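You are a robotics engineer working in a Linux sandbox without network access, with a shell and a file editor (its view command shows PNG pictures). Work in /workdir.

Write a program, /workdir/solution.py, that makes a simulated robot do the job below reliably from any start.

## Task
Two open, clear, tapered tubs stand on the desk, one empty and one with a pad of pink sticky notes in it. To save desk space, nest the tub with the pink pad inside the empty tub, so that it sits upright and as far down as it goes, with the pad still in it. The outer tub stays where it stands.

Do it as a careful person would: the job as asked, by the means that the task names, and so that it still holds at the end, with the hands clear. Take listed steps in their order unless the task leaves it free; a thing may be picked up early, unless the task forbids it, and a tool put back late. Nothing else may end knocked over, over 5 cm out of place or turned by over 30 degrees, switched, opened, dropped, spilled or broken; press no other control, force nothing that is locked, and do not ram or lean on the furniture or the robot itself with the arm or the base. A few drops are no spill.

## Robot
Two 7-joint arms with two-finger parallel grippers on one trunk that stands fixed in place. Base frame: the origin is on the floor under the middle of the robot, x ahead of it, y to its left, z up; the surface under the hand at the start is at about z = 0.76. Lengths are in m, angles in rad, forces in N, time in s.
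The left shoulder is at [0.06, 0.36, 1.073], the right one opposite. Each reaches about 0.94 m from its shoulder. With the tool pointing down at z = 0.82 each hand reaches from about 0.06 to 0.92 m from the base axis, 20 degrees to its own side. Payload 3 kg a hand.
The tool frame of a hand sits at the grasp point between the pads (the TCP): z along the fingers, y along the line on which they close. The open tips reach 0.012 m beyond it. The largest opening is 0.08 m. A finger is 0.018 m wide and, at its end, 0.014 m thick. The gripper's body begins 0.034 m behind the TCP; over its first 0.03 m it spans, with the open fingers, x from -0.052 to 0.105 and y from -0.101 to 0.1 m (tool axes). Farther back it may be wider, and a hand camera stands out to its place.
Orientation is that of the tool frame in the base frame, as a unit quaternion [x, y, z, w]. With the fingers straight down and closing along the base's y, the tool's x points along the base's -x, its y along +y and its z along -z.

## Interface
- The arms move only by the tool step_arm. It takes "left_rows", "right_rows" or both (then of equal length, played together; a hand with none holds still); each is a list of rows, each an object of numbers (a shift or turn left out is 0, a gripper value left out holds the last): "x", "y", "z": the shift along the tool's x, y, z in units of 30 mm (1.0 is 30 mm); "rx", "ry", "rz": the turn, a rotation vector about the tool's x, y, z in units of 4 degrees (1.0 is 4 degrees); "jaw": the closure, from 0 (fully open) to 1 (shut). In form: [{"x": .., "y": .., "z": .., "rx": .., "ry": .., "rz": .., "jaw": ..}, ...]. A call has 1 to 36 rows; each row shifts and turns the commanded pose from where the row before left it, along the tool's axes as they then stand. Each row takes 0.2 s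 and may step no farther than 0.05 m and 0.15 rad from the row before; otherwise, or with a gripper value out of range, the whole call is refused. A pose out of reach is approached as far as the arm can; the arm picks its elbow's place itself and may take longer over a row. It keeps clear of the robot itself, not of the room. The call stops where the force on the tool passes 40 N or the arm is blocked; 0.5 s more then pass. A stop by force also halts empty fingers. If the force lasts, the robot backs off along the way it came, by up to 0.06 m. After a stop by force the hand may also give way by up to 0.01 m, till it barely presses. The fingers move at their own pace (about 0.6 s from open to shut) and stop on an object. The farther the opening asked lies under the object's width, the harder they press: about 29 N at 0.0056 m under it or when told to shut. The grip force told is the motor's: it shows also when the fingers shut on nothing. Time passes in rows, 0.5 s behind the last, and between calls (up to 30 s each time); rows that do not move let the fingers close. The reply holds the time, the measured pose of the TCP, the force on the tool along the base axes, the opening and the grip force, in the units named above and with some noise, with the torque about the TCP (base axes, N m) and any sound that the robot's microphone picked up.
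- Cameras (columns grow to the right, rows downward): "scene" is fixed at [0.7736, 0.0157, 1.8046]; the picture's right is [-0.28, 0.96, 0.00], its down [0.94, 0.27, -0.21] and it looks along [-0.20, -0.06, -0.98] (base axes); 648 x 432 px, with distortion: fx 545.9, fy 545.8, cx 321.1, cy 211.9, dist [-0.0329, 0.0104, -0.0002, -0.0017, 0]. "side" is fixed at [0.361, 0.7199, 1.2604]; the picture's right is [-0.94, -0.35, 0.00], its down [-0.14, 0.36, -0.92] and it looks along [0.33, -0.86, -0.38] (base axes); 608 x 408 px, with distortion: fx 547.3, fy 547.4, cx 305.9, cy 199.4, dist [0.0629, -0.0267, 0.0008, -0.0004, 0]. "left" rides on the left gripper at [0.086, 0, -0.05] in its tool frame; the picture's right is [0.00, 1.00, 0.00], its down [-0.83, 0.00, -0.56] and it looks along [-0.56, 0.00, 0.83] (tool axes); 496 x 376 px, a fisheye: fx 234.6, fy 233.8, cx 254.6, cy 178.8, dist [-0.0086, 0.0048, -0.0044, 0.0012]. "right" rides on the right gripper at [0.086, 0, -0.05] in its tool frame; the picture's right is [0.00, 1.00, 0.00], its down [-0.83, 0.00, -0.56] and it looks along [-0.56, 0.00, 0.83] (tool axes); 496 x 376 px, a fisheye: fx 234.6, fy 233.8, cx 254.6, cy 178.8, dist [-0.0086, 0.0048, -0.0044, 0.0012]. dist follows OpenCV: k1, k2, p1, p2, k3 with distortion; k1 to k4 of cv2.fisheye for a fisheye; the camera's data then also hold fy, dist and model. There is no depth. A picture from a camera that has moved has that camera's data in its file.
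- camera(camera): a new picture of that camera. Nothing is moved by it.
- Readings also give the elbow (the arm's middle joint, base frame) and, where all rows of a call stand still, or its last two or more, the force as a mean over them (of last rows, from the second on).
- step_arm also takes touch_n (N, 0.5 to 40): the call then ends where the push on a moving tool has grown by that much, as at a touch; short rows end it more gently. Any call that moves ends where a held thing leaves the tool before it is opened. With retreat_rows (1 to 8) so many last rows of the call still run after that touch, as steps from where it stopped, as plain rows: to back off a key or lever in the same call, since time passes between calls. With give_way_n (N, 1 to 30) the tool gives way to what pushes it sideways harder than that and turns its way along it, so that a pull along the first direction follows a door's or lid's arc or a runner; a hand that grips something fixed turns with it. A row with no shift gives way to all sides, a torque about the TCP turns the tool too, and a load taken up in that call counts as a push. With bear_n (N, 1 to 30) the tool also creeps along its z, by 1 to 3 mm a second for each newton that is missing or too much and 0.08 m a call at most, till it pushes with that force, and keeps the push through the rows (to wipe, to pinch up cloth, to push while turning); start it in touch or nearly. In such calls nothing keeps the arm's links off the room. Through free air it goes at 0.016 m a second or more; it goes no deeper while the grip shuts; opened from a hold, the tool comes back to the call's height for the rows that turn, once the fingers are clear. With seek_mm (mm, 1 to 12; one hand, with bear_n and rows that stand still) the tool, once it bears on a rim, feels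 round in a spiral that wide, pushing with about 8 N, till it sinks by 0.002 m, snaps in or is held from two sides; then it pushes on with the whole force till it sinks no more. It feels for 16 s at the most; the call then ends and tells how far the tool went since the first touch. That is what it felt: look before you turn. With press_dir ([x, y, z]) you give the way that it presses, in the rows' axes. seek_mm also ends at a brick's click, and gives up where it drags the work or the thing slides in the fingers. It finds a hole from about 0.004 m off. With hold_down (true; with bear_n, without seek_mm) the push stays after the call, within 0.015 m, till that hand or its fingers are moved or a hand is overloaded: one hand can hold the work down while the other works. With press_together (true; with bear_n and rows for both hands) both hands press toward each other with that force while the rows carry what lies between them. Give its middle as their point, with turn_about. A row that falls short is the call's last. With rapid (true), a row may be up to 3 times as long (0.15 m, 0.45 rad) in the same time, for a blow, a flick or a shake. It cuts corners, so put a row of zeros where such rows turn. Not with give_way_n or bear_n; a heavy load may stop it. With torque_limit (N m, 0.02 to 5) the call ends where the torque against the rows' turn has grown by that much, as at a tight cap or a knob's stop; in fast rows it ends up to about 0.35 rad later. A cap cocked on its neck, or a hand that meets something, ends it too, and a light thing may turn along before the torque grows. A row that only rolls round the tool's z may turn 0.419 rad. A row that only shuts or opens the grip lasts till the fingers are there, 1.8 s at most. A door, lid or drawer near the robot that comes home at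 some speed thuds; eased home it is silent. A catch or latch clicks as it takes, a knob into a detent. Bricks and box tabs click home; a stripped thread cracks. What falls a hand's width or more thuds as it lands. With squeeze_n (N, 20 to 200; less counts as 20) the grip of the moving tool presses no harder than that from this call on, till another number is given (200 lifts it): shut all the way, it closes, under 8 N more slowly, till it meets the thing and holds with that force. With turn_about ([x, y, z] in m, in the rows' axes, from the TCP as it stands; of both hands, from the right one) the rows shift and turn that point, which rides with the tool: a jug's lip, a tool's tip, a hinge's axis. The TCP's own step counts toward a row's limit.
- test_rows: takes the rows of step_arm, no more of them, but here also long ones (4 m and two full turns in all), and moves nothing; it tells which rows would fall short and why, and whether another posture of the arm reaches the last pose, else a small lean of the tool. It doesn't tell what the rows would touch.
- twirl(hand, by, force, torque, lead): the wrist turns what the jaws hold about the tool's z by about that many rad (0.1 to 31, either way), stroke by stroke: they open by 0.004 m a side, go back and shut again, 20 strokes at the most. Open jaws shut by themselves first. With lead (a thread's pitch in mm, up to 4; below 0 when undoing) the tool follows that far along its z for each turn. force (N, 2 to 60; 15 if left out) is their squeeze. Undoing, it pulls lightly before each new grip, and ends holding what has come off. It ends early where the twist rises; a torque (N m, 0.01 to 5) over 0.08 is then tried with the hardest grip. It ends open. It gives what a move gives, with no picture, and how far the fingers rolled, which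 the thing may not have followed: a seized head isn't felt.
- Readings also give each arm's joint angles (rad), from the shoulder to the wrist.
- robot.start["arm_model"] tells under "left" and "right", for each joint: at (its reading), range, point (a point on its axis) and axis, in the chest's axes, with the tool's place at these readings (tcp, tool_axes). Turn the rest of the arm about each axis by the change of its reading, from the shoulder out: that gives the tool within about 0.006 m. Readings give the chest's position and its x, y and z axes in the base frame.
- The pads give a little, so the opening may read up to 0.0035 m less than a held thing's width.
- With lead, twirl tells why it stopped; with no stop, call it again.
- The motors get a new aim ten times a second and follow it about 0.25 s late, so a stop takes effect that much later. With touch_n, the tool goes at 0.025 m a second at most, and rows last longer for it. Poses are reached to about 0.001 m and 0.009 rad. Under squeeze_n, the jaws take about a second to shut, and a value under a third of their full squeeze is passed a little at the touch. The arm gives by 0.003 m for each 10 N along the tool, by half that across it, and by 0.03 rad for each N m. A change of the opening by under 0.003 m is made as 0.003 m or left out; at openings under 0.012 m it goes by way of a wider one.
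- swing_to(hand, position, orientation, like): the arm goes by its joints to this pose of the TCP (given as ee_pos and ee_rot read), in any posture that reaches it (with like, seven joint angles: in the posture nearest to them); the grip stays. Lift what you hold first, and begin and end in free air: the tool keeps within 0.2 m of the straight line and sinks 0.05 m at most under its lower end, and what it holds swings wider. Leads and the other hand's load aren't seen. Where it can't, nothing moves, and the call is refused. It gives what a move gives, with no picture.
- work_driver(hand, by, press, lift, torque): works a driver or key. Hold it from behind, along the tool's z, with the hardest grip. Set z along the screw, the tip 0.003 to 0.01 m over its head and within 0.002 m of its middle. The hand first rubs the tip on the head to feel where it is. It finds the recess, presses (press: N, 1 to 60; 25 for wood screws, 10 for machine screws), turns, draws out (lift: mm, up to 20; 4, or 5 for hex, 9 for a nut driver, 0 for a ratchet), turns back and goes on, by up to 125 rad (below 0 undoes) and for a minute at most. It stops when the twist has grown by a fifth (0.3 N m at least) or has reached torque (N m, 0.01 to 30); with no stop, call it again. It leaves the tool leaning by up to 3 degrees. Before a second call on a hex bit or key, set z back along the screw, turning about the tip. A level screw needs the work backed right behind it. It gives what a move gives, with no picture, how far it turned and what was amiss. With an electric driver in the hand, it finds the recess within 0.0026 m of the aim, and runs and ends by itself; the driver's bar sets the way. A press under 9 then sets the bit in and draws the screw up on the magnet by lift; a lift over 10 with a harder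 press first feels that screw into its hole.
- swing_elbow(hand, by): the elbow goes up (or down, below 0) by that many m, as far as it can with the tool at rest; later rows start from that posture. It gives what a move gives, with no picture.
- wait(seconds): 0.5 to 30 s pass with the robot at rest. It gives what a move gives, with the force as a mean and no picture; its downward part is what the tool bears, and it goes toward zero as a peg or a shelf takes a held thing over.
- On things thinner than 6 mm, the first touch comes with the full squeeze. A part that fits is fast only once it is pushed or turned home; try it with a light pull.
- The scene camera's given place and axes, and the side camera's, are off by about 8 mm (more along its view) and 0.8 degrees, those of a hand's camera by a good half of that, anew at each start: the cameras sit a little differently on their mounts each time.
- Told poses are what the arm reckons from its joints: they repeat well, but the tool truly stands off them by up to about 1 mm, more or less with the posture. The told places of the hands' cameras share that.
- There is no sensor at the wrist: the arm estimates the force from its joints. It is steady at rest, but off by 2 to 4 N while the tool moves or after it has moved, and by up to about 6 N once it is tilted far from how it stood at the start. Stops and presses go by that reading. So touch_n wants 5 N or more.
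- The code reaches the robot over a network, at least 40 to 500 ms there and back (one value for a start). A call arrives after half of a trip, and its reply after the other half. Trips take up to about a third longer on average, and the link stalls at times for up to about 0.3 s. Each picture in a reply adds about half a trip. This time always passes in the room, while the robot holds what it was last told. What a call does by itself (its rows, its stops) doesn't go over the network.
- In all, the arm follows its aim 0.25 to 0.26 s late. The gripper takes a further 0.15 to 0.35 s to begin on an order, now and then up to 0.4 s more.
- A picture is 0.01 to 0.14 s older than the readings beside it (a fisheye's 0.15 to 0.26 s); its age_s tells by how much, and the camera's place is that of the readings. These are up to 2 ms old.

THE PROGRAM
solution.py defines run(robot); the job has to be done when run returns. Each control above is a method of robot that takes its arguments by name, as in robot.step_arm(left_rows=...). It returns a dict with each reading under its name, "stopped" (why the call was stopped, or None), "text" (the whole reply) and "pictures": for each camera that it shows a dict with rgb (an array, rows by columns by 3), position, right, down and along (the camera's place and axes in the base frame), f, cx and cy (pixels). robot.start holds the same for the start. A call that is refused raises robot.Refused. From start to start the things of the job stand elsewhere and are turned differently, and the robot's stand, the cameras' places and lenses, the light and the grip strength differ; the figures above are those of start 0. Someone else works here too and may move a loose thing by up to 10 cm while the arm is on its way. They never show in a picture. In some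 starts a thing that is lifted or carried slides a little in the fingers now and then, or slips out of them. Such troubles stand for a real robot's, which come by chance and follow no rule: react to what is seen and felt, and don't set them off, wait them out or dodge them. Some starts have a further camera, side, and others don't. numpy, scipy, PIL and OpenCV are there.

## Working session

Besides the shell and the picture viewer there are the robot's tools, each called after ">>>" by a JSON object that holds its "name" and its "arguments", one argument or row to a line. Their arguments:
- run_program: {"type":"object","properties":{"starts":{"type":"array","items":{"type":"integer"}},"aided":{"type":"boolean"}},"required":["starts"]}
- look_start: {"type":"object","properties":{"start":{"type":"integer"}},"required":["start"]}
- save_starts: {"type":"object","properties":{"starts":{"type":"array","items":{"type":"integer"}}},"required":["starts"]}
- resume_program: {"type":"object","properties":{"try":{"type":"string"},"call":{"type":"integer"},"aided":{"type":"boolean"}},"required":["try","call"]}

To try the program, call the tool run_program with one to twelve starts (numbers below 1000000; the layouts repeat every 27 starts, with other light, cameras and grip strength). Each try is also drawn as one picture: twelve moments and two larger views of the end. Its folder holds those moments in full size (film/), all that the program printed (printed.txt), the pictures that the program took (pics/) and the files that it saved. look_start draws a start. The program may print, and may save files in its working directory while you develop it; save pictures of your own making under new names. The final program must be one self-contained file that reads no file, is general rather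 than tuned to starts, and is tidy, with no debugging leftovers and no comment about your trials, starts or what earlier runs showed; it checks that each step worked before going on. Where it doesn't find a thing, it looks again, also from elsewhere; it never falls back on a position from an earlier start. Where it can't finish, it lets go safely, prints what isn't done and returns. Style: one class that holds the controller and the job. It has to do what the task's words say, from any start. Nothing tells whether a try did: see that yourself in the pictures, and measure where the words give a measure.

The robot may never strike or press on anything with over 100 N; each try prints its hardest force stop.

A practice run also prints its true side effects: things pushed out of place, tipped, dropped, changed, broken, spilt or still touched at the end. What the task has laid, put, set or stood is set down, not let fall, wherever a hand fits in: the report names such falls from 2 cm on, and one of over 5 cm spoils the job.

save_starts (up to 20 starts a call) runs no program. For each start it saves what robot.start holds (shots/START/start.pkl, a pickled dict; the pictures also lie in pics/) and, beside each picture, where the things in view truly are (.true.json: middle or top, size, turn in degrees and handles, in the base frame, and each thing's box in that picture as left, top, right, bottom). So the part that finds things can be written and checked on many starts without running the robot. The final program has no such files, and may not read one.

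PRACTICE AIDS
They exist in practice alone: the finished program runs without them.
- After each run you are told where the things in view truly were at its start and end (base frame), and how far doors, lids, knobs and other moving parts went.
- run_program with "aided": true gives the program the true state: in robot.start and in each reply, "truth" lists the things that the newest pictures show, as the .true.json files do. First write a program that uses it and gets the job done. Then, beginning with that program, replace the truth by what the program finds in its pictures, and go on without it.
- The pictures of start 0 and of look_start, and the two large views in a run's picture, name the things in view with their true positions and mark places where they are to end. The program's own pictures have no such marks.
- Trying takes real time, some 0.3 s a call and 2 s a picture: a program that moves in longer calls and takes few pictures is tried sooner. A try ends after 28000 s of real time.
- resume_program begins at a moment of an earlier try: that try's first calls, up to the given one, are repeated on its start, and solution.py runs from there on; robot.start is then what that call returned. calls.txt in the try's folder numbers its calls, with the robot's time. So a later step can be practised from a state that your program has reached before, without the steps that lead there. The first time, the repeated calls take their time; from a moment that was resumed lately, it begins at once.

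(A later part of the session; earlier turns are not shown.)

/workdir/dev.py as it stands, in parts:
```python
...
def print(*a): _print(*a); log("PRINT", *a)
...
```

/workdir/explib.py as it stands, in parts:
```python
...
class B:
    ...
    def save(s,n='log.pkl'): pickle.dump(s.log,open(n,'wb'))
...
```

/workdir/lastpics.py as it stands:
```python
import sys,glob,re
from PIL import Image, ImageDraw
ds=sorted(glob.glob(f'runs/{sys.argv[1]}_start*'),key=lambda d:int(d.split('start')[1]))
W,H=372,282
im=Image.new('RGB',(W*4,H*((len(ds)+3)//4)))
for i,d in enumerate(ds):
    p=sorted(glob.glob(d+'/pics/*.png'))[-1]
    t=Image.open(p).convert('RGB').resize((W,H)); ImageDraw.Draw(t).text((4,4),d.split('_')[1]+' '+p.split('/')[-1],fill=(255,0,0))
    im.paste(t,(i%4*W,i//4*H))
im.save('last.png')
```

View /workdir/z.png

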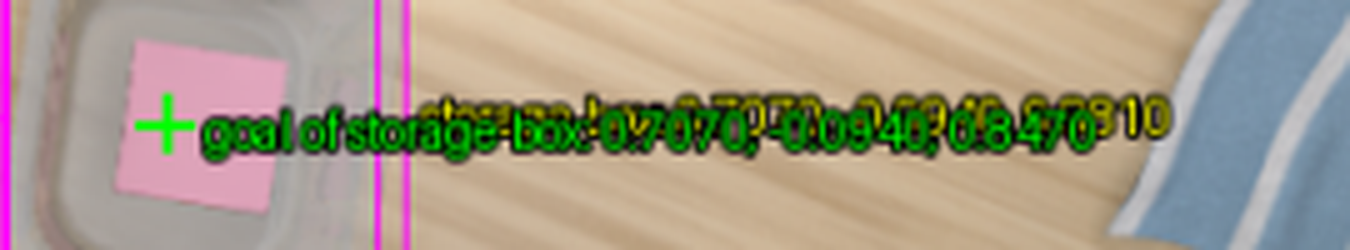

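View /workdir/start0/pics/000_scene.png

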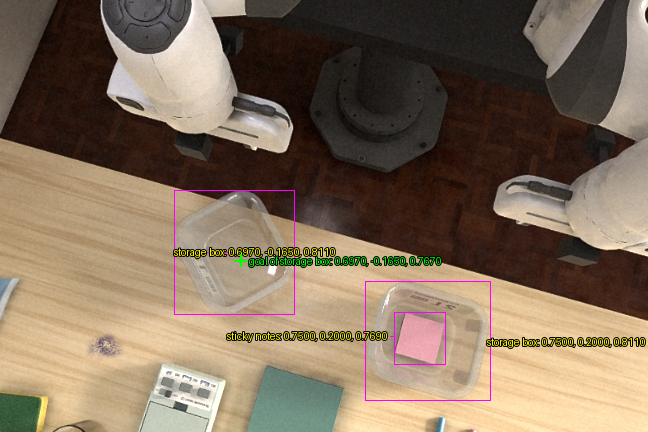

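>>> {"name": "run_program", "arguments": {
  "starts": [1112,1113,1114,1115,1116,1117,1118,1119,1120,1121,1122,1123],
  "aided": false
}}

```text
start 1112: the program ran to its end; ended at 69 s after 35 calls; force stops 0; side effects: none; picture: runs/025_start1112/film.png
truly, at the start (base frame, m): storage box middle [0.65, 0.2, 0.811], turned -90.0 degrees; storage box middle [0.587, -0.256, 0.811], turned -169.0 degrees; sticky notes middle [0.65, 0.2, 0.769], turned -90.0 degrees; felt label key middle [0.846, -0.213, 0.813], slid to -0.0 (shut 0.0, open 0.003)
truly, at the end (base frame, m): storage box middle [0.586, -0.256, 0.881], turned -169.0 degrees; storage box middle [0.586, -0.256, 0.811], turned -169.0 degrees; sticky notes middle [0.586, -0.256, 0.839], turned -169.0 degrees
truly, parts that move: felt label key slides from 0 (shut) to 3 (open) mm: -0 at the start, -0 to -0 on the way, -0 at the end; journal cover turns from 0 (shut) to 184 (open) degrees: -0 at the start, -0 to -0 on the way, -0 at the end; brush label key slides from 0 (shut) to 3 (open) mm: -0 at the start, -0 to -0 on the way, -0 at the end; black label key slides from 0 (shut) to 3 (open) mm: -0 at the start, -0 to -0 on the way, -0 at the end; label printer power switch slides from 0 (shut) to 14 (open) mm: 0 at the start, 0 to 0 on the way, 0 at the end; label printer lid turns from 0 (shut) to 105 (open) degrees: -0 at the start, -0 to -0 on the way, -0 at the end
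Done: the tub with the pad sits upright and fully down in the other.

start 1113: the program ran to its end; ended at 75 s after 37 calls; force stops 0; side effects: none; picture: runs/025_start1113/film.png
truly, at the start (base frame, m): storage box middle [0.7, 0.2, 0.811], turned -90.0 degrees; storage box middle [0.626, -0.106, 0.811], turned -6.0 degrees; sticky notes middle [0.7, 0.2, 0.769], turned -90.0 degrees; fineliner cap middle [0.896, 0.526, 0.898], turned 96.0 degrees; fineliner cap middle [0.894, 0.538, 0.898], turned 93.0 degrees; fineliner cap middle [0.894, 0.55, 0.898], turned 88.0 degrees; brush pen cap middle [0.854, 0.276, 0.766], turned 93.0 degrees; brush pen cap middle [0.859, 0.333, 0.766], turned 87.0 degrees; fineliner cap middle [0.853, 0.371, 0.766], turned 92.0 degrees; fineliner cap middle [0.892, 0.562, 0.898], turned 92.0 degrees; drawing pen cap middle [0.844, 0.425, 0.766], turned 85.0 degrees; lettering pen cap middle [0.891, 0.527, 0.854], turned 95.0 degrees
truly, at the end (base frame, m): storage box middle [0.627, -0.106, 0.881], turned 173.0 degrees; storage box middle [0.627, -0.106, 0.811], turned -7.0 degrees
truly, parts that move: journal cover turns from 0 (shut) to 184 (open) degrees: -0 at the start, -0 to -0 on the way, -0 at the end; black label key slides from 0 (shut) to 3 (open) mm: -0 at the start, -0 to -0 on the way, -0 at the end; brush label key slides from 0 (shut) to 3 (open) mm: -0 at the start, -0 to -0 on the way, -0 at the end; felt label key slides from 0 (shut) to 3 (open) mm: -0 at the start, -0 to -0 on the way, -0 at the end; label printer power switch slides from 0 (shut) to 14 (open) mm: 0 at the start, 0 to 0 on the way, 0 at the end; label printer lid turns from 0 (shut) to 105 (open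) degrees: -0 at the start, -0 to -0 on the way, -0 at the end
Done: the tub with the pad sits upright and fully down in the other.

start 1114: the program ran to its end; ended at 79 s after 36 calls; force stops 0; side effects: none; picture: runs/025_start1114/film.png
truly, at the start (base frame, m): storage box middle [0.7, 0.1, 0.811], turned -90.0 degrees; storage box middle [0.702, -0.265, 0.811], turned -3.0 degrees; sticky notes middle [0.7, 0.1, 0.769], turned -90.0 degrees; fineliner cap middle [0.896, 0.426, 0.898], turned 96.0 degrees; fineliner cap middle [0.894, 0.438, 0.898], turned 93.0 degrees; fineliner cap middle [0.894, 0.45, 0.898], turned 88.0 degrees; fineliner cap middle [0.892, 0.462, 0.898], turned 92.0 degrees; lettering pen cap middle [0.891, 0.428, 0.854], turned 95.0 degrees; fineliner cap middle [0.893, 0.474, 0.898], turned 92.0 degrees; fineliner cap middle [0.853, 0.271, 0.766], turned 92.0 degrees; brush pen cap middle [0.859, 0.233, 0.766], turned 87.0 degrees; brush pen cap middle [0.854, 0.177, 0.766], turned 93.0 degrees; drawing pen cap middle [0.844, 0.325, 0.766], turned 85.0 degrees; fineliner cap middle [0.893, 0.487, 0.898], turned 98.0 degrees; lettering pen cap middle [0.891, 0.442, 0.853], turned 98.0 degrees; drawing pen cap middle [0.888, 0.455, 0.854], turned 91.0 degrees
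truly, at the end (base frame, m): storage box middle [0.701, -0.266, 0.881], turned -4.0 degrees; storage box middle [0.701, -0.266, 0.811], turned -4.0 degrees
truly, parts that move: journal cover turns from 0 (shut) to 184 (open) degrees: -0 at the start, -0 to -0 on the way, -0 at the end; black label key slides from 0 (shut) to 3 (open) mm: -0 at the start, -0 to -0 on the way, -0 at the end; brush label key slides from 0 (shut) to 3 (open) mm: -0 at the start, -0 to -0 on the way, -0 at the end; felt label key slides from 0 (shut) to 3 (open) mm: -0 at the start, -0 to -0 on the way, -0 at the end; label printer power switch slides from 0 (shut) to 14 (open) mm: 0 at the start, 0 to 0 on the way, 0 at the end; label printer lid turns from 0 (shut) to 105 (open) degrees: -0 at the start, -0 to -0 on the way, -0 at the end
Done: the tub with the pad sits upright and fully down in the other.

start 1115: the program ran to its end; ended at 73 s after 35 calls; force stops 0; side effects: none; picture: runs/025_start1115/film.png
truly, at the start (base frame, m): storage box middle [0.75, 0.1, 0.811], turned -90.0 degrees; storage box middle [0.716, -0.295, 0.811], turned 141.0 degrees; sticky notes middle [0.75, 0.1, 0.769], turned -90.0 degrees
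truly, at the end (base frame, m): storage box middle [0.716, -0.295, 0.881], turned -39.0 degrees; storage box middle [0.716, -0.295, 0.811], turned 141.0 degrees
truly, parts that move: journal cover turns from 0 (shut) to 184 (open) degrees: -0 at the start, -0 to -0 on the way, -0 at the end; felt label key slides from 0 (shut) to 3 (open) mm: -0 at the start, -0 to -0 on the way, -0 at the end; brush label key slides from 0 (shut) to 3 (open) mm: -0 at the start, -0 to -0 on the way, -0 at the end; black label key slides from 0 (shut) to 3 (open) mm: -0 at the start, -0 to -0 on the way, -0 at the end; label printer power switch slides from 0 (shut) to 14 (open) mm: 0 at the start, 0 to 0 on the way, 0 at the end; label printer lid turns from 0 (shut) to 105 (open) degrees: -0 at the start, -0 to -0 on the way, -0 at the end
Done: the tub with the pad sits upright and fully down in the other.

start 1116: the program ran to its end; ended at 81 s after 36 calls; force stops 0; side effects: none; picture: runs/025_start1116/film.png
truly, at the start (base frame, m): storage box middle [0.65, 0.2, 0.811], turned -90.0 degrees; storage box middle [0.616, -0.293, 0.811], turned -6.0 degrees; sticky notes middle [0.65, 0.2, 0.769], turned -90.0 degrees; brush pen cap middle [0.804, 0.276, 0.766], turned 93.0 degrees; brush pen cap middle [0.809, 0.333, 0.766], turned 87.0 degrees; fineliner cap middle [0.846, 0.526, 0.898], turned 96.0 degrees; fineliner cap middle [0.803, 0.371, 0.766], turned 92.0 degrees; fineliner cap middle [0.844, 0.538, 0.898], turned 93.0 degrees; fineliner cap middle [0.844, 0.55, 0.898], turned 88.0 degrees; drawing pen cap middle [0.794, 0.425, 0.766], turned 85.0 degrees; felt label key middle [0.846, -0.213, 0.813], slid to -0.0 (shut 0.0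, open 0.003); fineliner cap middle [0.842, 0.562, 0.898], turned 92.0 degrees; lettering pen cap middle [0.841, 0.527, 0.854], turned 95.0 degrees; brush label key middle [0.846, -0.18, 0.813], slid to -0.0 (shut 0.0, open 0.003); brush pen middle [0.88, 0.28, 0.766], turned 93.0 degrees; fineliner middle [0.857, 0.373, 0.765], turned 92.0 degrees
truly, at the end (base frame, m): storage box middle [0.615, -0.29, 0.881], turned -6.0 degrees; storage box middle [0.615, -0.29, 0.811], turned -6.0 degrees; sticky notes middle [0.618, -0.281, 0.839], turned -7.0 degrees
truly, parts that move: felt label key slides from 0 (shut) to 3 (open) mm: -0 at the start, -0 to -0 on the way, -0 at the end; brush label key slides from 0 (shut) to 3 (open) mm: -0 at the start, -0 to -0 on the way, -0 at the end; journal cover turns from 0 (shut) to 184 (open) degrees: -0 at the start, -0 to -0 on the way, -0 at the end; label printer power switch slides from 0 (shut) to 14 (open) mm: 0 at the start, 0 to 0 on the way, 0 at the end; black label key slides from 0 (shut) to 3 (open) mm: -0 at the start, -0 to -0 on the way, -0 at the end; label printer lid turns from 0 (shut) to 105 (open) degrees: -0 at the start, -0 to -0 on the way, -0 at the end; top pedestal drawer slides from 0 (shut) to 605 (open) mm: 0 at the start, 0 to 0 on the way, 0 at the end
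Done: the tub with the pad sits upright and fully down in the other.

start 1117: the program ran to its end; ended at 70 s after 36 calls; force stops 0; side effects: none; picture: runs/025_start1117/film.png
truly, at the start (base frame, m): storage box middle [0.65, 0.1, 0.811], turned -90.0 degrees; storage box middle [0.623, -0.311, 0.811], turned 177.0 degrees; sticky notes middle [0.65, 0.1, 0.769], turned -90.0 degrees; brush pen cap middle [0.804, 0.177, 0.766], turned 93.0 degrees; brush pen cap middle [0.809, 0.233, 0.766], turned 87.0 degrees; fineliner cap middle [0.846, 0.426, 0.898], turned 96.0 degrees; fineliner cap middle [0.803, 0.271, 0.766], turned 92.0 degrees; fineliner cap middle [0.844, 0.438, 0.898], turned 93.0 degrees
truly, at the end (base frame, m): storage box middle [0.623, -0.31, 0.881], turned -2.0 degrees; storage box middle [0.623, -0.31, 0.811], turned 178.0 degrees; sticky notes middle [0.624, -0.31, 0.839], turned -3.0 degrees
truly, parts that move: journal cover turns from 0 (shut) to 184 (open) degrees: -0 at the start, -0 to -0 on the way, -0 at the end; felt label key slides from 0 (shut) to 3 (open) mm: -0 at the start, -0 to -0 on the way, -0 at the end; brush label key slides from 0 (shut) to 3 (open) mm: -0 at the start, -0 to -0 on the way, -0 at the end; black label key slides from 0 (shut) to 3 (open) mm: -0 at the start, -0 to -0 on the way, -0 at the end; label printer power switch slides from 0 (shut) to 14 (open) mm: 0 at the start, 0 to 0 on the way, 0 at the end; label printer lid turns from 0 (shut) to 105 (open) degrees: -0 at the start, -0 to -0 on the way, -0 at the end
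Done: the tub with the pad sits upright and fully down in the other.

start 1118: the program ran to its end; ended at 63 s after 35 calls; force stops 0; side effects: none; picture: runs/025_start1118/film.png
truly, at the start (base frame, m): storage box middle [0.65, 0.2, 0.811], turned -90.0 degrees; storage box middle [0.596, -0.223, 0.811], turned -161.0 degrees; felt label key middle [0.846, -0.213, 0.813], slid to -0.0 (shut 0.0, open 0.003); brush label key middle [0.846, -0.18, 0.813], slid to -0.0 (shut 0.0, open 0.003); sticky notes middle [0.65, 0.2, 0.769], turned -90.0 degrees; label printer power switch middle [0.864, -0.206, 0.815], slid to 0.0 (shut 0.0, open 0.014); black label key middle [0.846, -0.147, 0.813], slid to -0.0 (shut 0.0, open 0.003)
truly, at the end (base frame, m): storage box middle [0.597, -0.222, 0.881], turned -161.0 degrees; storage box middle [0.596, -0.222, 0.811], turned -161.0 degrees; sticky notes middle [0.597, -0.223, 0.839], turned -161.0 degrees
truly, parts that move: felt label key slides from 0 (shut) to 3 (open) mm: -0 at the start, -0 to -0 on the way, -0 at the end; brush label key slides from 0 (shut) to 3 (open) mm: -0 at the start, -0 to -0 on the way, -0 at the end; label printer power switch slides from 0 (shut) to 14 (open) mm: 0 at the start, 0 to 0 on the way, 0 at the end; black label key slides from 0 (shut) to 3 (open) mm: -0 at the start, -0 to -0 on the way, -0 at the end; label printer lid turns from 0 (shut) to 105 (open) degrees: -0 at the start, -0 to -0 on the way, -0 at the end; journal cover turns from 0 (shut) to 184 (open) degrees: -0 at the start, -0 to -0 on the way, -0 at the end
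Done: the tub with the pad sits upright and fully down in the other.

start 1119: the program ran to its end; ended at 71 s after 35 calls; force stops 0; side effects: none; picture: runs/025_start1119/film.png
truly, at the start (base frame, m): storage box middle [0.7, 0.15, 0.811], turned -90.0 degrees; storage box middle [0.641, -0.193, 0.811], turned -47.0 degrees; sticky notes middle [0.7, 0.15, 0.769], turned -90.0 degrees; felt label key middle [0.896, -0.263, 0.813], slid to -0.0 (shut 0.0, open 0.003); fineliner cap middle [0.896, 0.476, 0.898], turned 96.0 degrees; brush label key middle [0.896, -0.23, 0.813], slid to -0.0 (shut 0.0, open 0.003); fineliner cap middle [0.894, 0.488, 0.898], turned 93.0 degrees; black label key middle [0.896, -0.197, 0.813], slid to -0.0 (shut 0.0, open 0.003); brush pen cap middle [0.854, 0.226, 0.766], turned 93.0 degrees; brush pen cap middle [0.859, 0.283, 0.766], turned 87.0 degrees; fineliner cap middle [0.853, 0.321, 0.766], turned 92.0 degrees; label printer power switch middle [0.914, -0.256, 0.815], slid to 0.0 (shut 0.0, open 0.014); fineliner cap middle [0.894, 0.5, 0.898], turned 88.0 degrees; drawing pen cap middle [0.844, 0.375, 0.766], turned 85.0 degrees; fineliner cap middle [0.892, 0.512, 0.898], turned 92.0 degrees; lettering pen cap middle [0.891, 0.477, 0.854], turned 95.0 degrees
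truly, at the end (base frame, m): storage box middle [0.639, -0.192, 0.881], turned -47.0 degrees; storage box middle [0.639, -0.193, 0.811], turned -47.0 degrees
truly, parts that move: felt label key slides from 0 (shut) to 3 (open) mm: -0 at the start, -0 to -0 on the way, -0 at the end; brush label key slides from 0 (shut) to 3 (open) mm: -0 at the start, -0 to -0 on the way, -0 at the end; black label key slides from 0 (shut) to 3 (open) mm: -0 at the start, -0 to -0 on the way, -0 at the end; label printer power switch slides from 0 (shut) to 14 (open) mm: 0 at the start, 0 to 0 on the way, 0 at the end; journal cover turns from 0 (shut) to 184 (open) degrees: -0 at the start, -0 to -0 on the way, -0 at the end; label printer lid turns from 0 (shut) to 105 (open) degrees: -0 at the start, -0 to -0 on the way, -0 at the end
Done: the tub with the pad sits upright and fully down in the other.

start 1120: the program ran to its end; ended at 71 s after 35 calls; force stops 0; side effects: none; picture: runs/025_start1120/film.png
truly, at the start (base frame, m): storage box middle [0.7, 0.15, 0.811], turned -90.0 degrees; storage box middle [0.66, -0.188, 0.811], turned -131.0 degrees; brush label key middle [0.896, -0.23, 0.813], slid to -0.0 (shut 0.0, open 0.003); felt label key middle [0.896, -0.263, 0.813], slid to -0.0 (shut 0.0, open 0.003); black label key middle [0.896, -0.197, 0.813], slid to -0.0 (shut 0.0, open 0.003); label printer power switch middle [0.914, -0.256, 0.815], slid to 0.0 (shut 0.0, open 0.014); sticky notes middle [0.7, 0.15, 0.769], turned -90.0 degrees
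truly, at the end (base frame, m): storage box middle [0.659, -0.187, 0.881], turned -130.0 degrees; storage box middle [0.659, -0.187, 0.811], turned -130.0 degrees
truly, parts that move: brush label key slides from 0 (shut) to 3 (open) mm: -0 at the start, -0 to -0 on the way, -0 at the end; felt label key slides from 0 (shut) to 3 (open) mm: -0 at the start, -0 to -0 on the way, -0 at the end; black label key slides from 0 (shut) to 3 (open) mm: -0 at the start, -0 to -0 on the way, -0 at the end; label printer power switch slides from 0 (shut) to 14 (open) mm: 0 at the start, 0 to 0 on the way, 0 at the end; journal cover turns from 0 (shut) to 184 (open) degrees: -0 at the start, -0 to -0 on the way, -0 at the end; label printer lid turns from 0 (shut) to 105 (open) degrees: -0 at the start, -0 to -0 on the way, -0 at the end
Done: the tub with the pad sits upright and fully down in the other.

start 1121: the program ran to its end; ended at 70 s after 35 calls; force stops 0; side effects: none; picture: runs/025_start1121/film.png
truly, at the start (base frame, m): storage box middle [0.7, 0.1, 0.811], turned -90.0 degrees; storage box middle [0.672, -0.353, 0.811], turned 118.0 degrees
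truly, at the end (base frame, m): storage box middle [0.674, -0.352, 0.881], turned -62.0 degrees; storage box middle [0.674, -0.352, 0.811], turned 118.0 degrees; sticky notes middle [0.673, -0.353, 0.839], turned -62.0 degrees
truly, parts that move: journal cover turns from 0 (shut) to 184 (open) degrees: -0 at the start, -0 to -0 on the way, -0 at the end; felt label key slides from 0 (shut) to 3 (open) mm: -0 at the start, -0 to -0 on the way, -0 at the end; brush label key slides from 0 (shut) to 3 (open) mm: -0 at the start, -0 to -0 on the way, -0 at the end; black label key slides from 0 (shut) to 3 (open) mm: -0 at the start, -0 to -0 on the way, -0 at the end; label printer power switch slides from 0 (shut) to 14 (open) mm: 0 at the start, 0 to 0 on the way, 0 at the end; label printer lid turns from 0 (shut) to 105 (open) degrees: -0 at the start, -0 to -0 on the way, -0 at the end
Done: the tub with the pad sits upright and fully down in the other.

start 1122: the program ran to its end; ended at 73 s after 36 calls; force stops 0; side effects: none; picture: runs/025_start1122/film.png
truly, at the start (base frame, m): storage box middle [0.65, 0.2, 0.811], turned -90.0 degrees; storage box middle [0.599, -0.1, 0.811], turned 31.0 degrees; sticky notes middle [0.65, 0.2, 0.769], turned -90.0 degrees; brush label key middle [0.846, -0.18, 0.813], slid to -0.0 (shut 0.0, open 0.003); black label key middle [0.846, -0.147, 0.813], slid to -0.0 (shut 0.0, open 0.003); felt label key middle [0.846, -0.213, 0.813], slid to -0.0 (shut 0.0, open 0.003); label printer power switch middle [0.865, -0.206, 0.815], slid to 0.0 (shut 0.0, open 0.014)
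truly, at the end (base frame, m): storage box middle [0.598, -0.098, 0.881], turned -151.0 degrees; storage box middle [0.598, -0.098, 0.811], turned 29.0 degrees
truly, parts that move: brush label key slides from 0 (shut) to 3 (open) mm: -0 at the start, -0 to -0 on the way, -0 at the end; black label key slides from 0 (shut) to 3 (open) mm: -0 at the start, -0 to -0 on the way, -0 at the end; felt label key slides from 0 (shut) to 3 (open) mm: -0 at the start, -0 to -0 on the way, -0 at the end; label printer power switch slides from 0 (shut) to 14 (open) mm: 0 at the start, 0 to 0 on the way, 0 at the end; journal cover turns from 0 (shut) to 184 (open) degrees: -0 at the start, -0 to -0 on the way, -0 at the end; label printer lid turns from 0 (shut) to 105 (open) degrees: -0 at the start, -0 to -0 on the way, -0 at the end
Done: the tub with the pad sits upright and fully down in the other.

start 1123: the program ran to its end; ended at 74 s after 36 calls; force stops 0; side effects: none; picture: runs/025_start1123/film.png
truly, at the start (base frame, m): storage box middle [0.7, 0.15, 0.811], turned -90.0 degrees; storage box middle [0.648, -0.231, 0.811], turned 0.0 degrees; sticky notes middle [0.7, 0.15, 0.769], turned -90.0 degrees
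truly, at the end (base frame, m): storage box middle [0.647, -0.232, 0.881], turned 1.0 degrees; storage box middle [0.647, -0.233, 0.811], turned 1.0 degrees; sticky notes middle [0.649, -0.232, 0.839], turned 0.0 degrees
truly, parts that move: journal cover turns from 0 (shut) to 184 (open) degrees: -0 at the start, -0 to -0 on the way, -0 at the end; brush label key slides from 0 (shut) to 3 (open) mm: -0 at the start, -0 to -0 on the way, -0 at the end; felt label key slides from 0 (shut) to 3 (open) mm: -0 at the start, -0 to -0 on the way, -0 at the end; black label key slides from 0 (shut) to 3 (open) mm: -0 at the start, -0 to -0 on the way, -0 at the end; label printer power switch slides from 0 (shut) to 14 (open) mm: 0 at the start, 0 to 0 on the way, 0 at the end; label printer lid turns from 0 (shut) to 105 (open) degrees: -0 at the start, -0 to -0 on the way, -0 at the end
Done: the tub with the pad sits upright and fully down in the other.
```

```bash
cd /workdir; python3 lastpics.py 025
```

```text
(no output)
```

View /workdir/last.png

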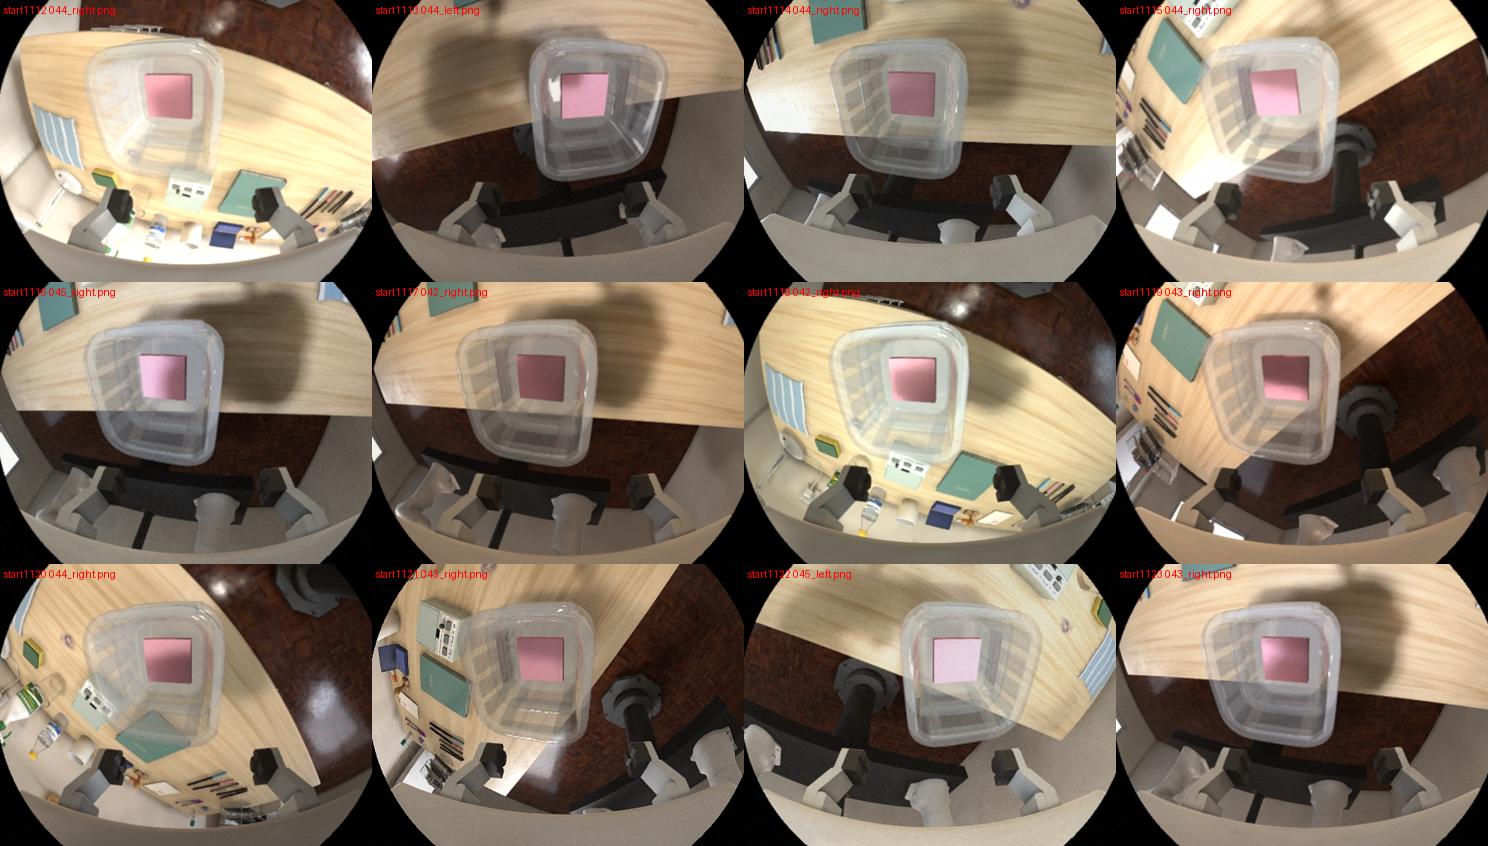

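>>> {"name": "run_program", "arguments": {
  "starts": [27004,27017,27018,314159,271828,161803,577215,693147,414213,732050,236067,845098],
  "aided": false
}}

```text
start 27004: the program ran to its end; ended at 72 s after 35 calls; force stops 0; side effects: none; picture: runs/026_start27004/film.png
truly, at the start (base frame, m): storage box middle [0.65, 0.2, 0.811], turned -90.0 degrees; storage box middle [0.618, -0.237, 0.811], turned -107.0 degrees; sticky notes middle [0.65, 0.2, 0.769], turned -90.0 degrees; felt label key middle [0.846, -0.213, 0.813], slid to -0.0 (shut 0.0, open 0.003); brush label key middle [0.846, -0.18, 0.813], slid to -0.0 (shut 0.0, open 0.003); label printer power switch middle [0.865, -0.206, 0.815], slid to 0.0 (shut 0.0, open 0.014); black label key middle [0.846, -0.147, 0.813], slid to -0.0 (shut 0.0, open 0.003)
truly, at the end (base frame, m): storage box middle [0.617, -0.238, 0.881], turned -107.0 degrees; storage box middle [0.617, -0.238, 0.811], turned -107.0 degrees; sticky notes middle [0.617, -0.238, 0.839], turned -107.0 degrees
truly, parts that move: felt label key slides from 0 (shut) to 3 (open) mm: -0 at the start, -0 to -0 on the way, -0 at the end; brush label key slides from 0 (shut) to 3 (open) mm: -0 at the start, -0 to -0 on the way, -0 at the end; label printer power switch slides from 0 (shut) to 14 (open) mm: 0 at the start, 0 to 0 on the way, 0 at the end; black label key slides from 0 (shut) to 3 (open) mm: -0 at the start, -0 to -0 on the way, -0 at the end; journal cover turns from 0 (shut) to 184 (open) degrees: -0 at the start, -0 to -0 on the way, -0 at the end; label printer lid turns from 0 (shut) to 105 (open) degrees: -0 at the start, -0 to -0 on the way, -0 at the end
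Done: the tub with the pad sits upright and fully down in the other.

start 27017: the program ran to its end; ended at 68 s after 35 calls; force stops 0; side effects: none; picture: runs/026_start27017/film.png
truly, at the start (base frame, m): storage box middle [0.7, 0.15, 0.811], turned -90.0 degrees; storage box middle [0.652, -0.305, 0.811], turned 41.0 degrees; sticky notes middle [0.7, 0.15, 0.769], turned -90.0 degrees; felt label key middle [0.896, -0.263, 0.813], slid to -0.0 (shut 0.0, open 0.003); brush label key middle [0.896, -0.23, 0.813], slid to -0.0 (shut 0.0, open 0.003); label printer power switch middle [0.914, -0.256, 0.815], slid to 0.0 (shut 0.0, open 0.014); black label key middle [0.896, -0.197, 0.813], slid to -0.0 (shut 0.0, open 0.003); brush pen cap middle [0.854, 0.226, 0.766], turned 93.0 degrees
truly, at the end (base frame, m): storage box middle [0.653, -0.306, 0.881], turned -139.0 degrees; storage box middle [0.653, -0.306, 0.811], turned 41.0 degrees; sticky notes middle [0.663, -0.318, 0.839], turned -139.0 degrees
truly, parts that move: felt label key slides from 0 (shut) to 3 (open) mm: -0 at the start, -0 to -0 on the way, -0 at the end; brush label key slides from 0 (shut) to 3 (open) mm: -0 at the start, -0 to -0 on the way, -0 at the end; label printer power switch slides from 0 (shut) to 14 (open) mm: 0 at the start, 0 to 0 on the way, 0 at the end; black label key slides from 0 (shut) to 3 (open) mm: -0 at the start, -0 to -0 on the way, -0 at the end; journal cover turns from 0 (shut) to 184 (open) degrees: -0 at the start, -0 to -0 on the way, -0 at the end; label printer lid turns from 0 (shut) to 105 (open) degrees: -0 at the start, -0 to -0 on the way, -0 at the end
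Done: the tub with the pad sits upright and fully down in the other.

start 27018: the program ran to its end; ended at 65 s after 35 calls; force stops 0; side effects: none; picture: runs/026_start27018/film.png
truly, at the start (base frame, m): storage box middle [0.7, 0.15, 0.811], turned -90.0 degrees; storage box middle [0.675, -0.194, 0.811], turned -106.0 degrees; sticky notes middle [0.7, 0.15, 0.769], turned -90.0 degrees
truly, at the end (base frame, m): storage box middle [0.674, -0.193, 0.881], turned -106.0 degrees; storage box middle [0.674, -0.193, 0.811], turned -106.0 degrees
truly, parts that move: journal cover turns from 0 (shut) to 184 (open) degrees: -0 at the start, -0 to -0 on the way, -0 at the end; black label key slides from 0 (shut) to 3 (open) mm: -0 at the start, -0 to -0 on the way, -0 at the end; brush label key slides from 0 (shut) to 3 (open) mm: -0 at the start, -0 to -0 on the way, -0 at the end; felt label key slides from 0 (shut) to 3 (open) mm: -0 at the start, -0 to -0 on the way, -0 at the end; label printer power switch slides from 0 (shut) to 14 (open) mm: 0 at the start, 0 to 0 on the way, 0 at the end; label printer lid turns from 0 (shut) to 105 (open) degrees: -0 at the start, -0 to -0 on the way, -0 at the end
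Done: the tub with the pad sits upright and fully down in the other.

start 314159: the program ran to its end; ended at 64 s after 35 calls; force stops 0; side effects: none; picture: runs/026_start314159/film.png
truly, at the start (base frame, m): storage box middle [0.7, 0.1, 0.811], turned -90.0 degrees; storage box middle [0.672, -0.353, 0.811], turned 118.0 degrees; sticky notes middle [0.7, 0.1, 0.769], turned -90.0 degrees; felt label key middle [0.896, -0.313, 0.813], slid to -0.0 (shut 0.0, open 0.003); brush label key middle [0.896, -0.28, 0.813], slid to -0.0 (shut 0.0, open 0.003); black label key middle [0.896, -0.247, 0.813], slid to -0.0 (shut 0.0, open 0.003); label printer power switch middle [0.914, -0.306, 0.815], slid to 0.0 (shut 0.0, open 0.014)
truly, at the end (base frame, m): storage box middle [0.672, -0.353, 0.881], turned -63.0 degrees; storage box middle [0.672, -0.353, 0.811], turned 117.0 degrees; sticky notes middle [0.672, -0.353, 0.839], turned -63.0 degrees
truly, parts that move: felt label key slides from 0 (shut) to 3 (open) mm: -0 at the start, -0 to -0 on the way, -0 at the end; brush label key slides from 0 (shut) to 3 (open) mm: -0 at the start, -0 to -0 on the way, -0 at the end; black label key slides from 0 (shut) to 3 (open) mm: -0 at the start, -0 to -0 on the way, -0 at the end; label printer power switch slides from 0 (shut) to 14 (open) mm: 0 at the start, 0 to 0 on the way, 0 at the end; journal cover turns from 0 (shut) to 184 (open) degrees: -0 at the start, -0 to -0 on the way, -0 at the end; label printer lid turns from 0 (shut) to 105 (open) degrees: -0 at the start, -0 to -0 on the way, -0 at the end
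Done: the tub with the pad sits upright and fully down in the other.

start 271828: the program ran to its end; ended at 72 s after 35 calls; force stops 0; side effects: none; picture: runs/026_start271828/film.png
truly, at the start (base frame, m): storage box middle [0.65, 0.2, 0.811], turned -90.0 degrees; storage box middle [0.615, -0.269, 0.811], turned -49.0 degrees; sticky notes middle [0.65, 0.2, 0.769], turned -90.0 degrees
truly, at the end (base frame, m): storage box middle [0.616, -0.27, 0.881], turned -49.0 degrees; storage box middle [0.616, -0.27, 0.811], turned -49.0 degrees; sticky notes middle [0.616, -0.27, 0.839], turned -49.0 degrees
truly, parts that move: journal cover turns from 0 (shut) to 184 (open) degrees: -0 at the start, -0 to -0 on the way, -0 at the end; felt label key slides from 0 (shut) to 3 (open) mm: -0 at the start, -0 to -0 on the way, -0 at the end; brush label key slides from 0 (shut) to 3 (open) mm: -0 at the start, -0 to -0 on the way, -0 at the end; label printer power switch slides from 0 (shut) to 14 (open) mm: 0 at the start, 0 to 0 on the way, 0 at the end; black label key slides from 0 (shut) to 3 (open) mm: -0 at the start, -0 to -0 on the way, -0 at the end; label printer lid turns from 0 (shut) to 105 (open) degrees: -0 at the start, -0 to -0 on the way, -0 at the end
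Done: the tub with the pad sits upright and fully down in the other.

start 161803: the program ran to its end; ended at 76 s after 35 calls; force stops 0; side effects: none; picture: runs/026_start161803/film.png
truly, at the start (base frame, m): storage box middle [0.65, 0.2, 0.811], turned -90.0 degrees; storage box middle [0.615, -0.269, 0.811], turned -49.0 degrees; sticky notes middle [0.65, 0.2, 0.769], turned -90.0 degrees
truly, at the end (base frame, m): storage box middle [0.614, -0.269, 0.881], turned -48.0 degrees; storage box middle [0.614, -0.269, 0.811], turned -48.0 degrees; sticky notes middle [0.615, -0.27, 0.839], turned -49.0 degrees
truly, parts that move: journal cover turns from 0 (shut) to 184 (open) degrees: -0 at the start, -0 to -0 on the way, -0 at the end; felt label key slides from 0 (shut) to 3 (open) mm: -0 at the start, -0 to -0 on the way, -0 at the end; brush label key slides from 0 (shut) to 3 (open) mm: -0 at the start, -0 to -0 on the way, -0 at the end; black label key slides from 0 (shut) to 3 (open) mm: -0 at the start, -0 to -0 on the way, -0 at the end; label printer power switch slides from 0 (shut) to 14 (open) mm: 0 at the start, 0 to 0 on the way, 0 at the end; label printer lid turns from 0 (shut) to 105 (open) degrees: -0 at the start, -0 to -0 on the way, -0 at the end
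Done: the tub with the pad sits upright and fully down in the other.

start 577215: the program ran to its end; ended at 69 s after 36 calls; force stops 0; side effects: none; picture: runs/026_start577215/film.png
truly, at the start (base frame, m): storage box middle [0.65, 0.2, 0.811], turned -90.0 degrees; storage box middle [0.616, -0.293, 0.811], turned -6.0 degrees; sticky notes middle [0.65, 0.2, 0.769], turned -90.0 degrees; brush pen cap middle [0.804, 0.276, 0.766], turned 93.0 degrees; felt label key middle [0.846, -0.213, 0.813], slid to -0.0 (shut 0.0, open 0.003)
truly, at the end (base frame, m): storage box middle [0.616, -0.292, 0.881], turned -6.0 degrees; storage box middle [0.615, -0.292, 0.811], turned -6.0 degrees; sticky notes middle [0.617, -0.293, 0.839], turned -6.0 degrees
truly, parts that move: felt label key slides from 0 (shut) to 3 (open) mm: -0 at the start, -0 to -0 on the way, -0 at the end; journal cover turns from 0 (shut) to 184 (open) degrees: -0 at the start, -0 to -0 on the way, -0 at the end; brush label key slides from 0 (shut) to 3 (open) mm: -0 at the start, -0 to -0 on the way, -0 at the end; label printer power switch slides from 0 (shut) to 14 (open) mm: 0 at the start, 0 to 0 on the way, 0 at the end; black label key slides from 0 (shut) to 3 (open) mm: -0 at the start, -0 to -0 on the way, -0 at the end; label printer lid turns from 0 (shut) to 105 (open) degrees: -0 at the start, -0 to -0 on the way, -0 at the end; top pedestal drawer slides from 0 (shut) to 605 (open) mm: 0 at the start, 0 to 0 on the way, 0 at the end
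Done: the tub with the pad sits upright and fully down in the other.

start 693147: the program ran to its end; ended at 67 s after 35 calls; force stops 0; side effects: none; picture: runs/026_start693147/film.png
truly, at the start (base frame, m): storage box middle [0.75, 0.1, 0.811], turned -90.0 degrees; storage box middle [0.74, -0.338, 0.811], turned -80.0 degrees; sticky notes middle [0.75, 0.1, 0.769], turned -90.0 degrees; brush pen cap middle [0.904, 0.177, 0.766], turned 93.0 degrees; brush pen cap middle [0.909, 0.233, 0.766], turned 87.0 degrees; fineliner cap middle [0.903, 0.271, 0.766], turned 92.0 degrees; fineliner cap middle [0.946, 0.426, 0.898], turned 96.0 degrees; drawing pen cap middle [0.894, 0.325, 0.766], turned 85.0 degrees; fineliner cap middle [0.944, 0.438, 0.898], turned 93.0 degrees
truly, at the end (base frame, m): storage box middle [0.741, -0.339, 0.881], turned -79.0 degrees; storage box middle [0.741, -0.339, 0.811], turned -79.0 degrees; sticky notes middle [0.741, -0.339, 0.839], turned -79.0 degrees
truly, parts that move: journal cover turns from 0 (shut) to 184 (open) degrees: -0 at the start, -0 to -0 on the way, -0 at the end; felt label key slides from 0 (shut) to 3 (open) mm: -0 at the start, -0 to -0 on the way, -0 at the end; brush label key slides from 0 (shut) to 3 (open) mm: -0 at the start, -0 to -0 on the way, -0 at the end; black label key slides from 0 (shut) to 3 (open) mm: -0 at the start, -0 to -0 on the way, -0 at the end; label printer power switch slides from 0 (shut) to 14 (open) mm: 0 at the start, 0 to 0 on the way, 0 at the end; label printer lid turns from 0 (shut) to 105 (open) degrees: -0 at the start, -0 to -0 on the way, -0 at the end
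Done: the tub with the pad sits upright and fully down in the other.

start 414213: the program ran to its end; ended at 84 s after 37 calls; force stops 0; side effects: none; picture: runs/026_start414213/film.png
truly, at the start (base frame, m): storage box middle [0.7, 0.2, 0.811], turned -90.0 degrees; storage box middle [0.626, -0.106, 0.811], turned -6.0 degrees; sticky notes middle [0.7, 0.2, 0.769], turned -90.0 degrees; brush label key middle [0.896, -0.18, 0.813], slid to -0.0 (shut 0.0, open 0.003); felt label key middle [0.896, -0.213, 0.813], slid to -0.0 (shut 0.0, open 0.003); black label key middle [0.896, -0.147, 0.813], slid to -0.0 (shut 0.0, open 0.003)
truly, at the end (base frame, m): storage box middle [0.625, -0.106, 0.881], turned 173.0 degrees; storage box middle [0.625, -0.106, 0.811], turned -7.0 degrees
truly, parts that move: brush label key slides from 0 (shut) to 3 (open) mm: -0 at the start, -0 to -0 on the way, -0 at the end; felt label key slides from 0 (shut) to 3 (open) mm: -0 at the start, -0 to -0 on the way, -0 at the end; black label key slides from 0 (shut) to 3 (open) mm: -0 at the start, -0 to -0 on the way, -0 at the end; journal cover turns from 0 (shut) to 184 (open) degrees: -0 at the start, -0 to -0 on the way, -0 at the end; label printer power switch slides from 0 (shut) to 14 (open) mm: 0 at the start, 0 to 0 on the way, 0 at the end; label printer lid turns from 0 (shut) to 105 (open) degrees: -0 at the start, -0 to -0 on the way, -0 at the end
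Done: the tub with the pad sits upright and fully down in the other.

start 732050: the program ran to its end; ended at 64 s after 35 calls; force stops 0; side effects: none; picture: runs/026_start732050/film.png
truly, at the start (base frame, m): storage box middle [0.7, 0.1, 0.811], turned -90.0 degrees; storage box middle [0.647, -0.339, 0.811], turned -105.0 degrees; sticky notes middle [0.7, 0.1, 0.769], turned -90.0 degrees
truly, at the end (base frame, m): storage box middle [0.646, -0.338, 0.881], turned -105.0 degrees; storage box middle [0.646, -0.338, 0.811], turned -105.0 degrees; sticky notes middle [0.646, -0.338, 0.839], turned -104.0 degrees
truly, parts that move: journal cover turns from 0 (shut) to 184 (open) degrees: -0 at the start, -0 to -0 on the way, -0 at the end; felt label key slides from 0 (shut) to 3 (open) mm: -0 at the start, -0 to -0 on the way, -0 at the end; brush label key slides from 0 (shut) to 3 (open) mm: -0 at the start, -0 to -0 on the way, -0 at the end; black label key slides from 0 (shut) to 3 (open) mm: -0 at the start, -0 to -0 on the way, -0 at the end; label printer power switch slides from 0 (shut) to 14 (open) mm: 0 at the start, 0 to 0 on the way, 0 at the end; label printer lid turns from 0 (shut) to 105 (open) degrees: -0 at the start, -0 to -0 on the way, -0 at the end
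Done: the tub with the pad sits upright and fully down in the other.

start 236067: the program ran to its end; ended at 81 s after 37 calls; force stops 0; side effects: none; picture: runs/026_start236067/film.png
truly, at the start (base frame, m): storage box middle [0.7, 0.2, 0.811], turned -90.0 degrees; storage box middle [0.626, -0.106, 0.811], turned -6.0 degrees; sticky notes middle [0.7, 0.2, 0.769], turned -90.0 degrees; brush pen cap middle [0.854, 0.277, 0.766], turned 93.0 degrees
truly, at the end (base frame, m): storage box middle [0.626, -0.106, 0.881], turned 174.0 degrees; storage box middle [0.626, -0.106, 0.811], turned -6.0 degrees
truly, parts that move: journal cover turns from 0 (shut) to 184 (open) degrees: -0 at the start, -0 to -0 on the way, -0 at the end; black label key slides from 0 (shut) to 3 (open) mm: -0 at the start, -0 to -0 on the way, -0 at the end; brush label key slides from 0 (shut) to 3 (open) mm: -0 at the start, -0 to -0 on the way, -0 at the end; felt label key slides from 0 (shut) to 3 (open) mm: -0 at the start, -0 to -0 on the way, -0 at the end; label printer power switch slides from 0 (shut) to 14 (open) mm: 0 at the start, 0 to 0 on the way, 0 at the end; label printer lid turns from 0 (shut) to 105 (open) degrees: -0 at the start, -0 to -0 on the way, -0 at the end
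Done: the tub with the pad sits upright and fully down in the other.

start 845098: the program ran to its end; ended at 75 s after 36 calls; force stops 0; side effects: none; picture: runs/026_start845098/film.png
truly, at the start (base frame, m): storage box middle [0.65, 0.1, 0.811], turned -90.0 degrees; storage box middle [0.6, -0.311, 0.811], turned 161.0 degrees; sticky notes middle [0.65, 0.1, 0.769], turned -90.0 degrees; felt label key middle [0.846, -0.313, 0.813], slid to -0.0 (shut 0.0, open 0.003); brush label key middle [0.846, -0.28, 0.813], slid to -0.0 (shut 0.0, open 0.003); black label key middle [0.846, -0.247, 0.813], slid to -0.0 (shut 0.0, open 0.003); label printer power switch middle [0.865, -0.306, 0.815], slid to 0.0 (shut 0.0, open 0.014); brush pen cap middle [0.804, 0.177, 0.766], turned 93.0 degrees; label printer middle [0.895, -0.28, 0.785], turned -90.0 degrees; brush pen cap middle [0.809, 0.233, 0.766], turned 87.0 degrees; fineliner cap middle [0.803, 0.271, 0.766], turned 92.0 degrees; label printer lid middle [0.926, -0.28, 0.808], turned to -0.0 degrees (shut 0.0, open 105.0)
truly, at the end (base frame, m): storage box middle [0.599, -0.31, 0.881], turned -18.0 degrees; storage box middle [0.599, -0.31, 0.811], turned 162.0 degrees; sticky notes middle [0.601, -0.31, 0.839], turned -18.0 degrees
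truly, parts that move: felt label key slides from 0 (shut) to 3 (open) mm: -0 at the start, -0 to -0 on the way, -0 at the end; brush label key slides from 0 (shut) to 3 (open) mm: -0 at the start, -0 to -0 on the way, -0 at the end; black label key slides from 0 (shut) to 3 (open) mm: -0 at the start, -0 to -0 on the way, -0 at the end; label printer power switch slides from 0 (shut) to 14 (open) mm: 0 at the start, 0 to 0 on the way, 0 at the end; label printer lid turns from 0 (shut) to 105 (open) degrees: -0 at the start, -0 to -0 on the way, -0 at the end; journal cover turns from 0 (shut) to 184 (open) degrees: -0 at the start, -0 to -0 on the way, -0 at the end
Done: the tub with the pad sits upright and fully down in the other.
```

```bash
cd /workdir; python3 lastpics.py 026; python3 - <<'E'
import glob
from PIL import Image, ImageDraw
rows=['024_start106','025_start1116','026_start27017','026_start27004']
W,H=372,282
im=Image.new('RGB',(W*4,H*len(rows)))
for r,d in enumerate(rows):
    ps=[p for p in sorted(glob.glob(f'runs/{d}/pics/*.png')) if 'scene' not in p and 'side' not in p][-4:]
    for i,p in enumerate(ps):
        t=Image.open(p).convert('RGB').resize((W,H)); ImageDraw.Draw(t).text((4,4),d+' '+p.split('/')[-1],fill=(255,0,0)); im.paste(t,(i*W,r*H))
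im.save('shift.png')
E
cmp main.py solution.py && cmp solution.py runs/026_start27004/solution.py && echo same; grep -n -E "open\(|truth|pickle|start [0-9]|TODO|debug" solution.py; grep -n "print(" solution.py; python3 - <<'E'
import re
s=open('/workdir/solution.py').read()
for n in re.findall(r'def (\w+)',s)+re.findall(r'^    ([A-Z_]+) =',s,re.M):
    if len(re.findall(r'\b'+n+r'\b',s))<2: print('unused',n)
E
```

```text
same
689:                    print(f"While putting the tub back: {trouble}.")
709:                print(f"Starting again: {trouble}.")
717:            print("Done: the tub with the pad sits upright and fully down in the other.")
719:            print(f"Not done: the tubs were not seen to be nested; {trouble}.")
unused __init__
```

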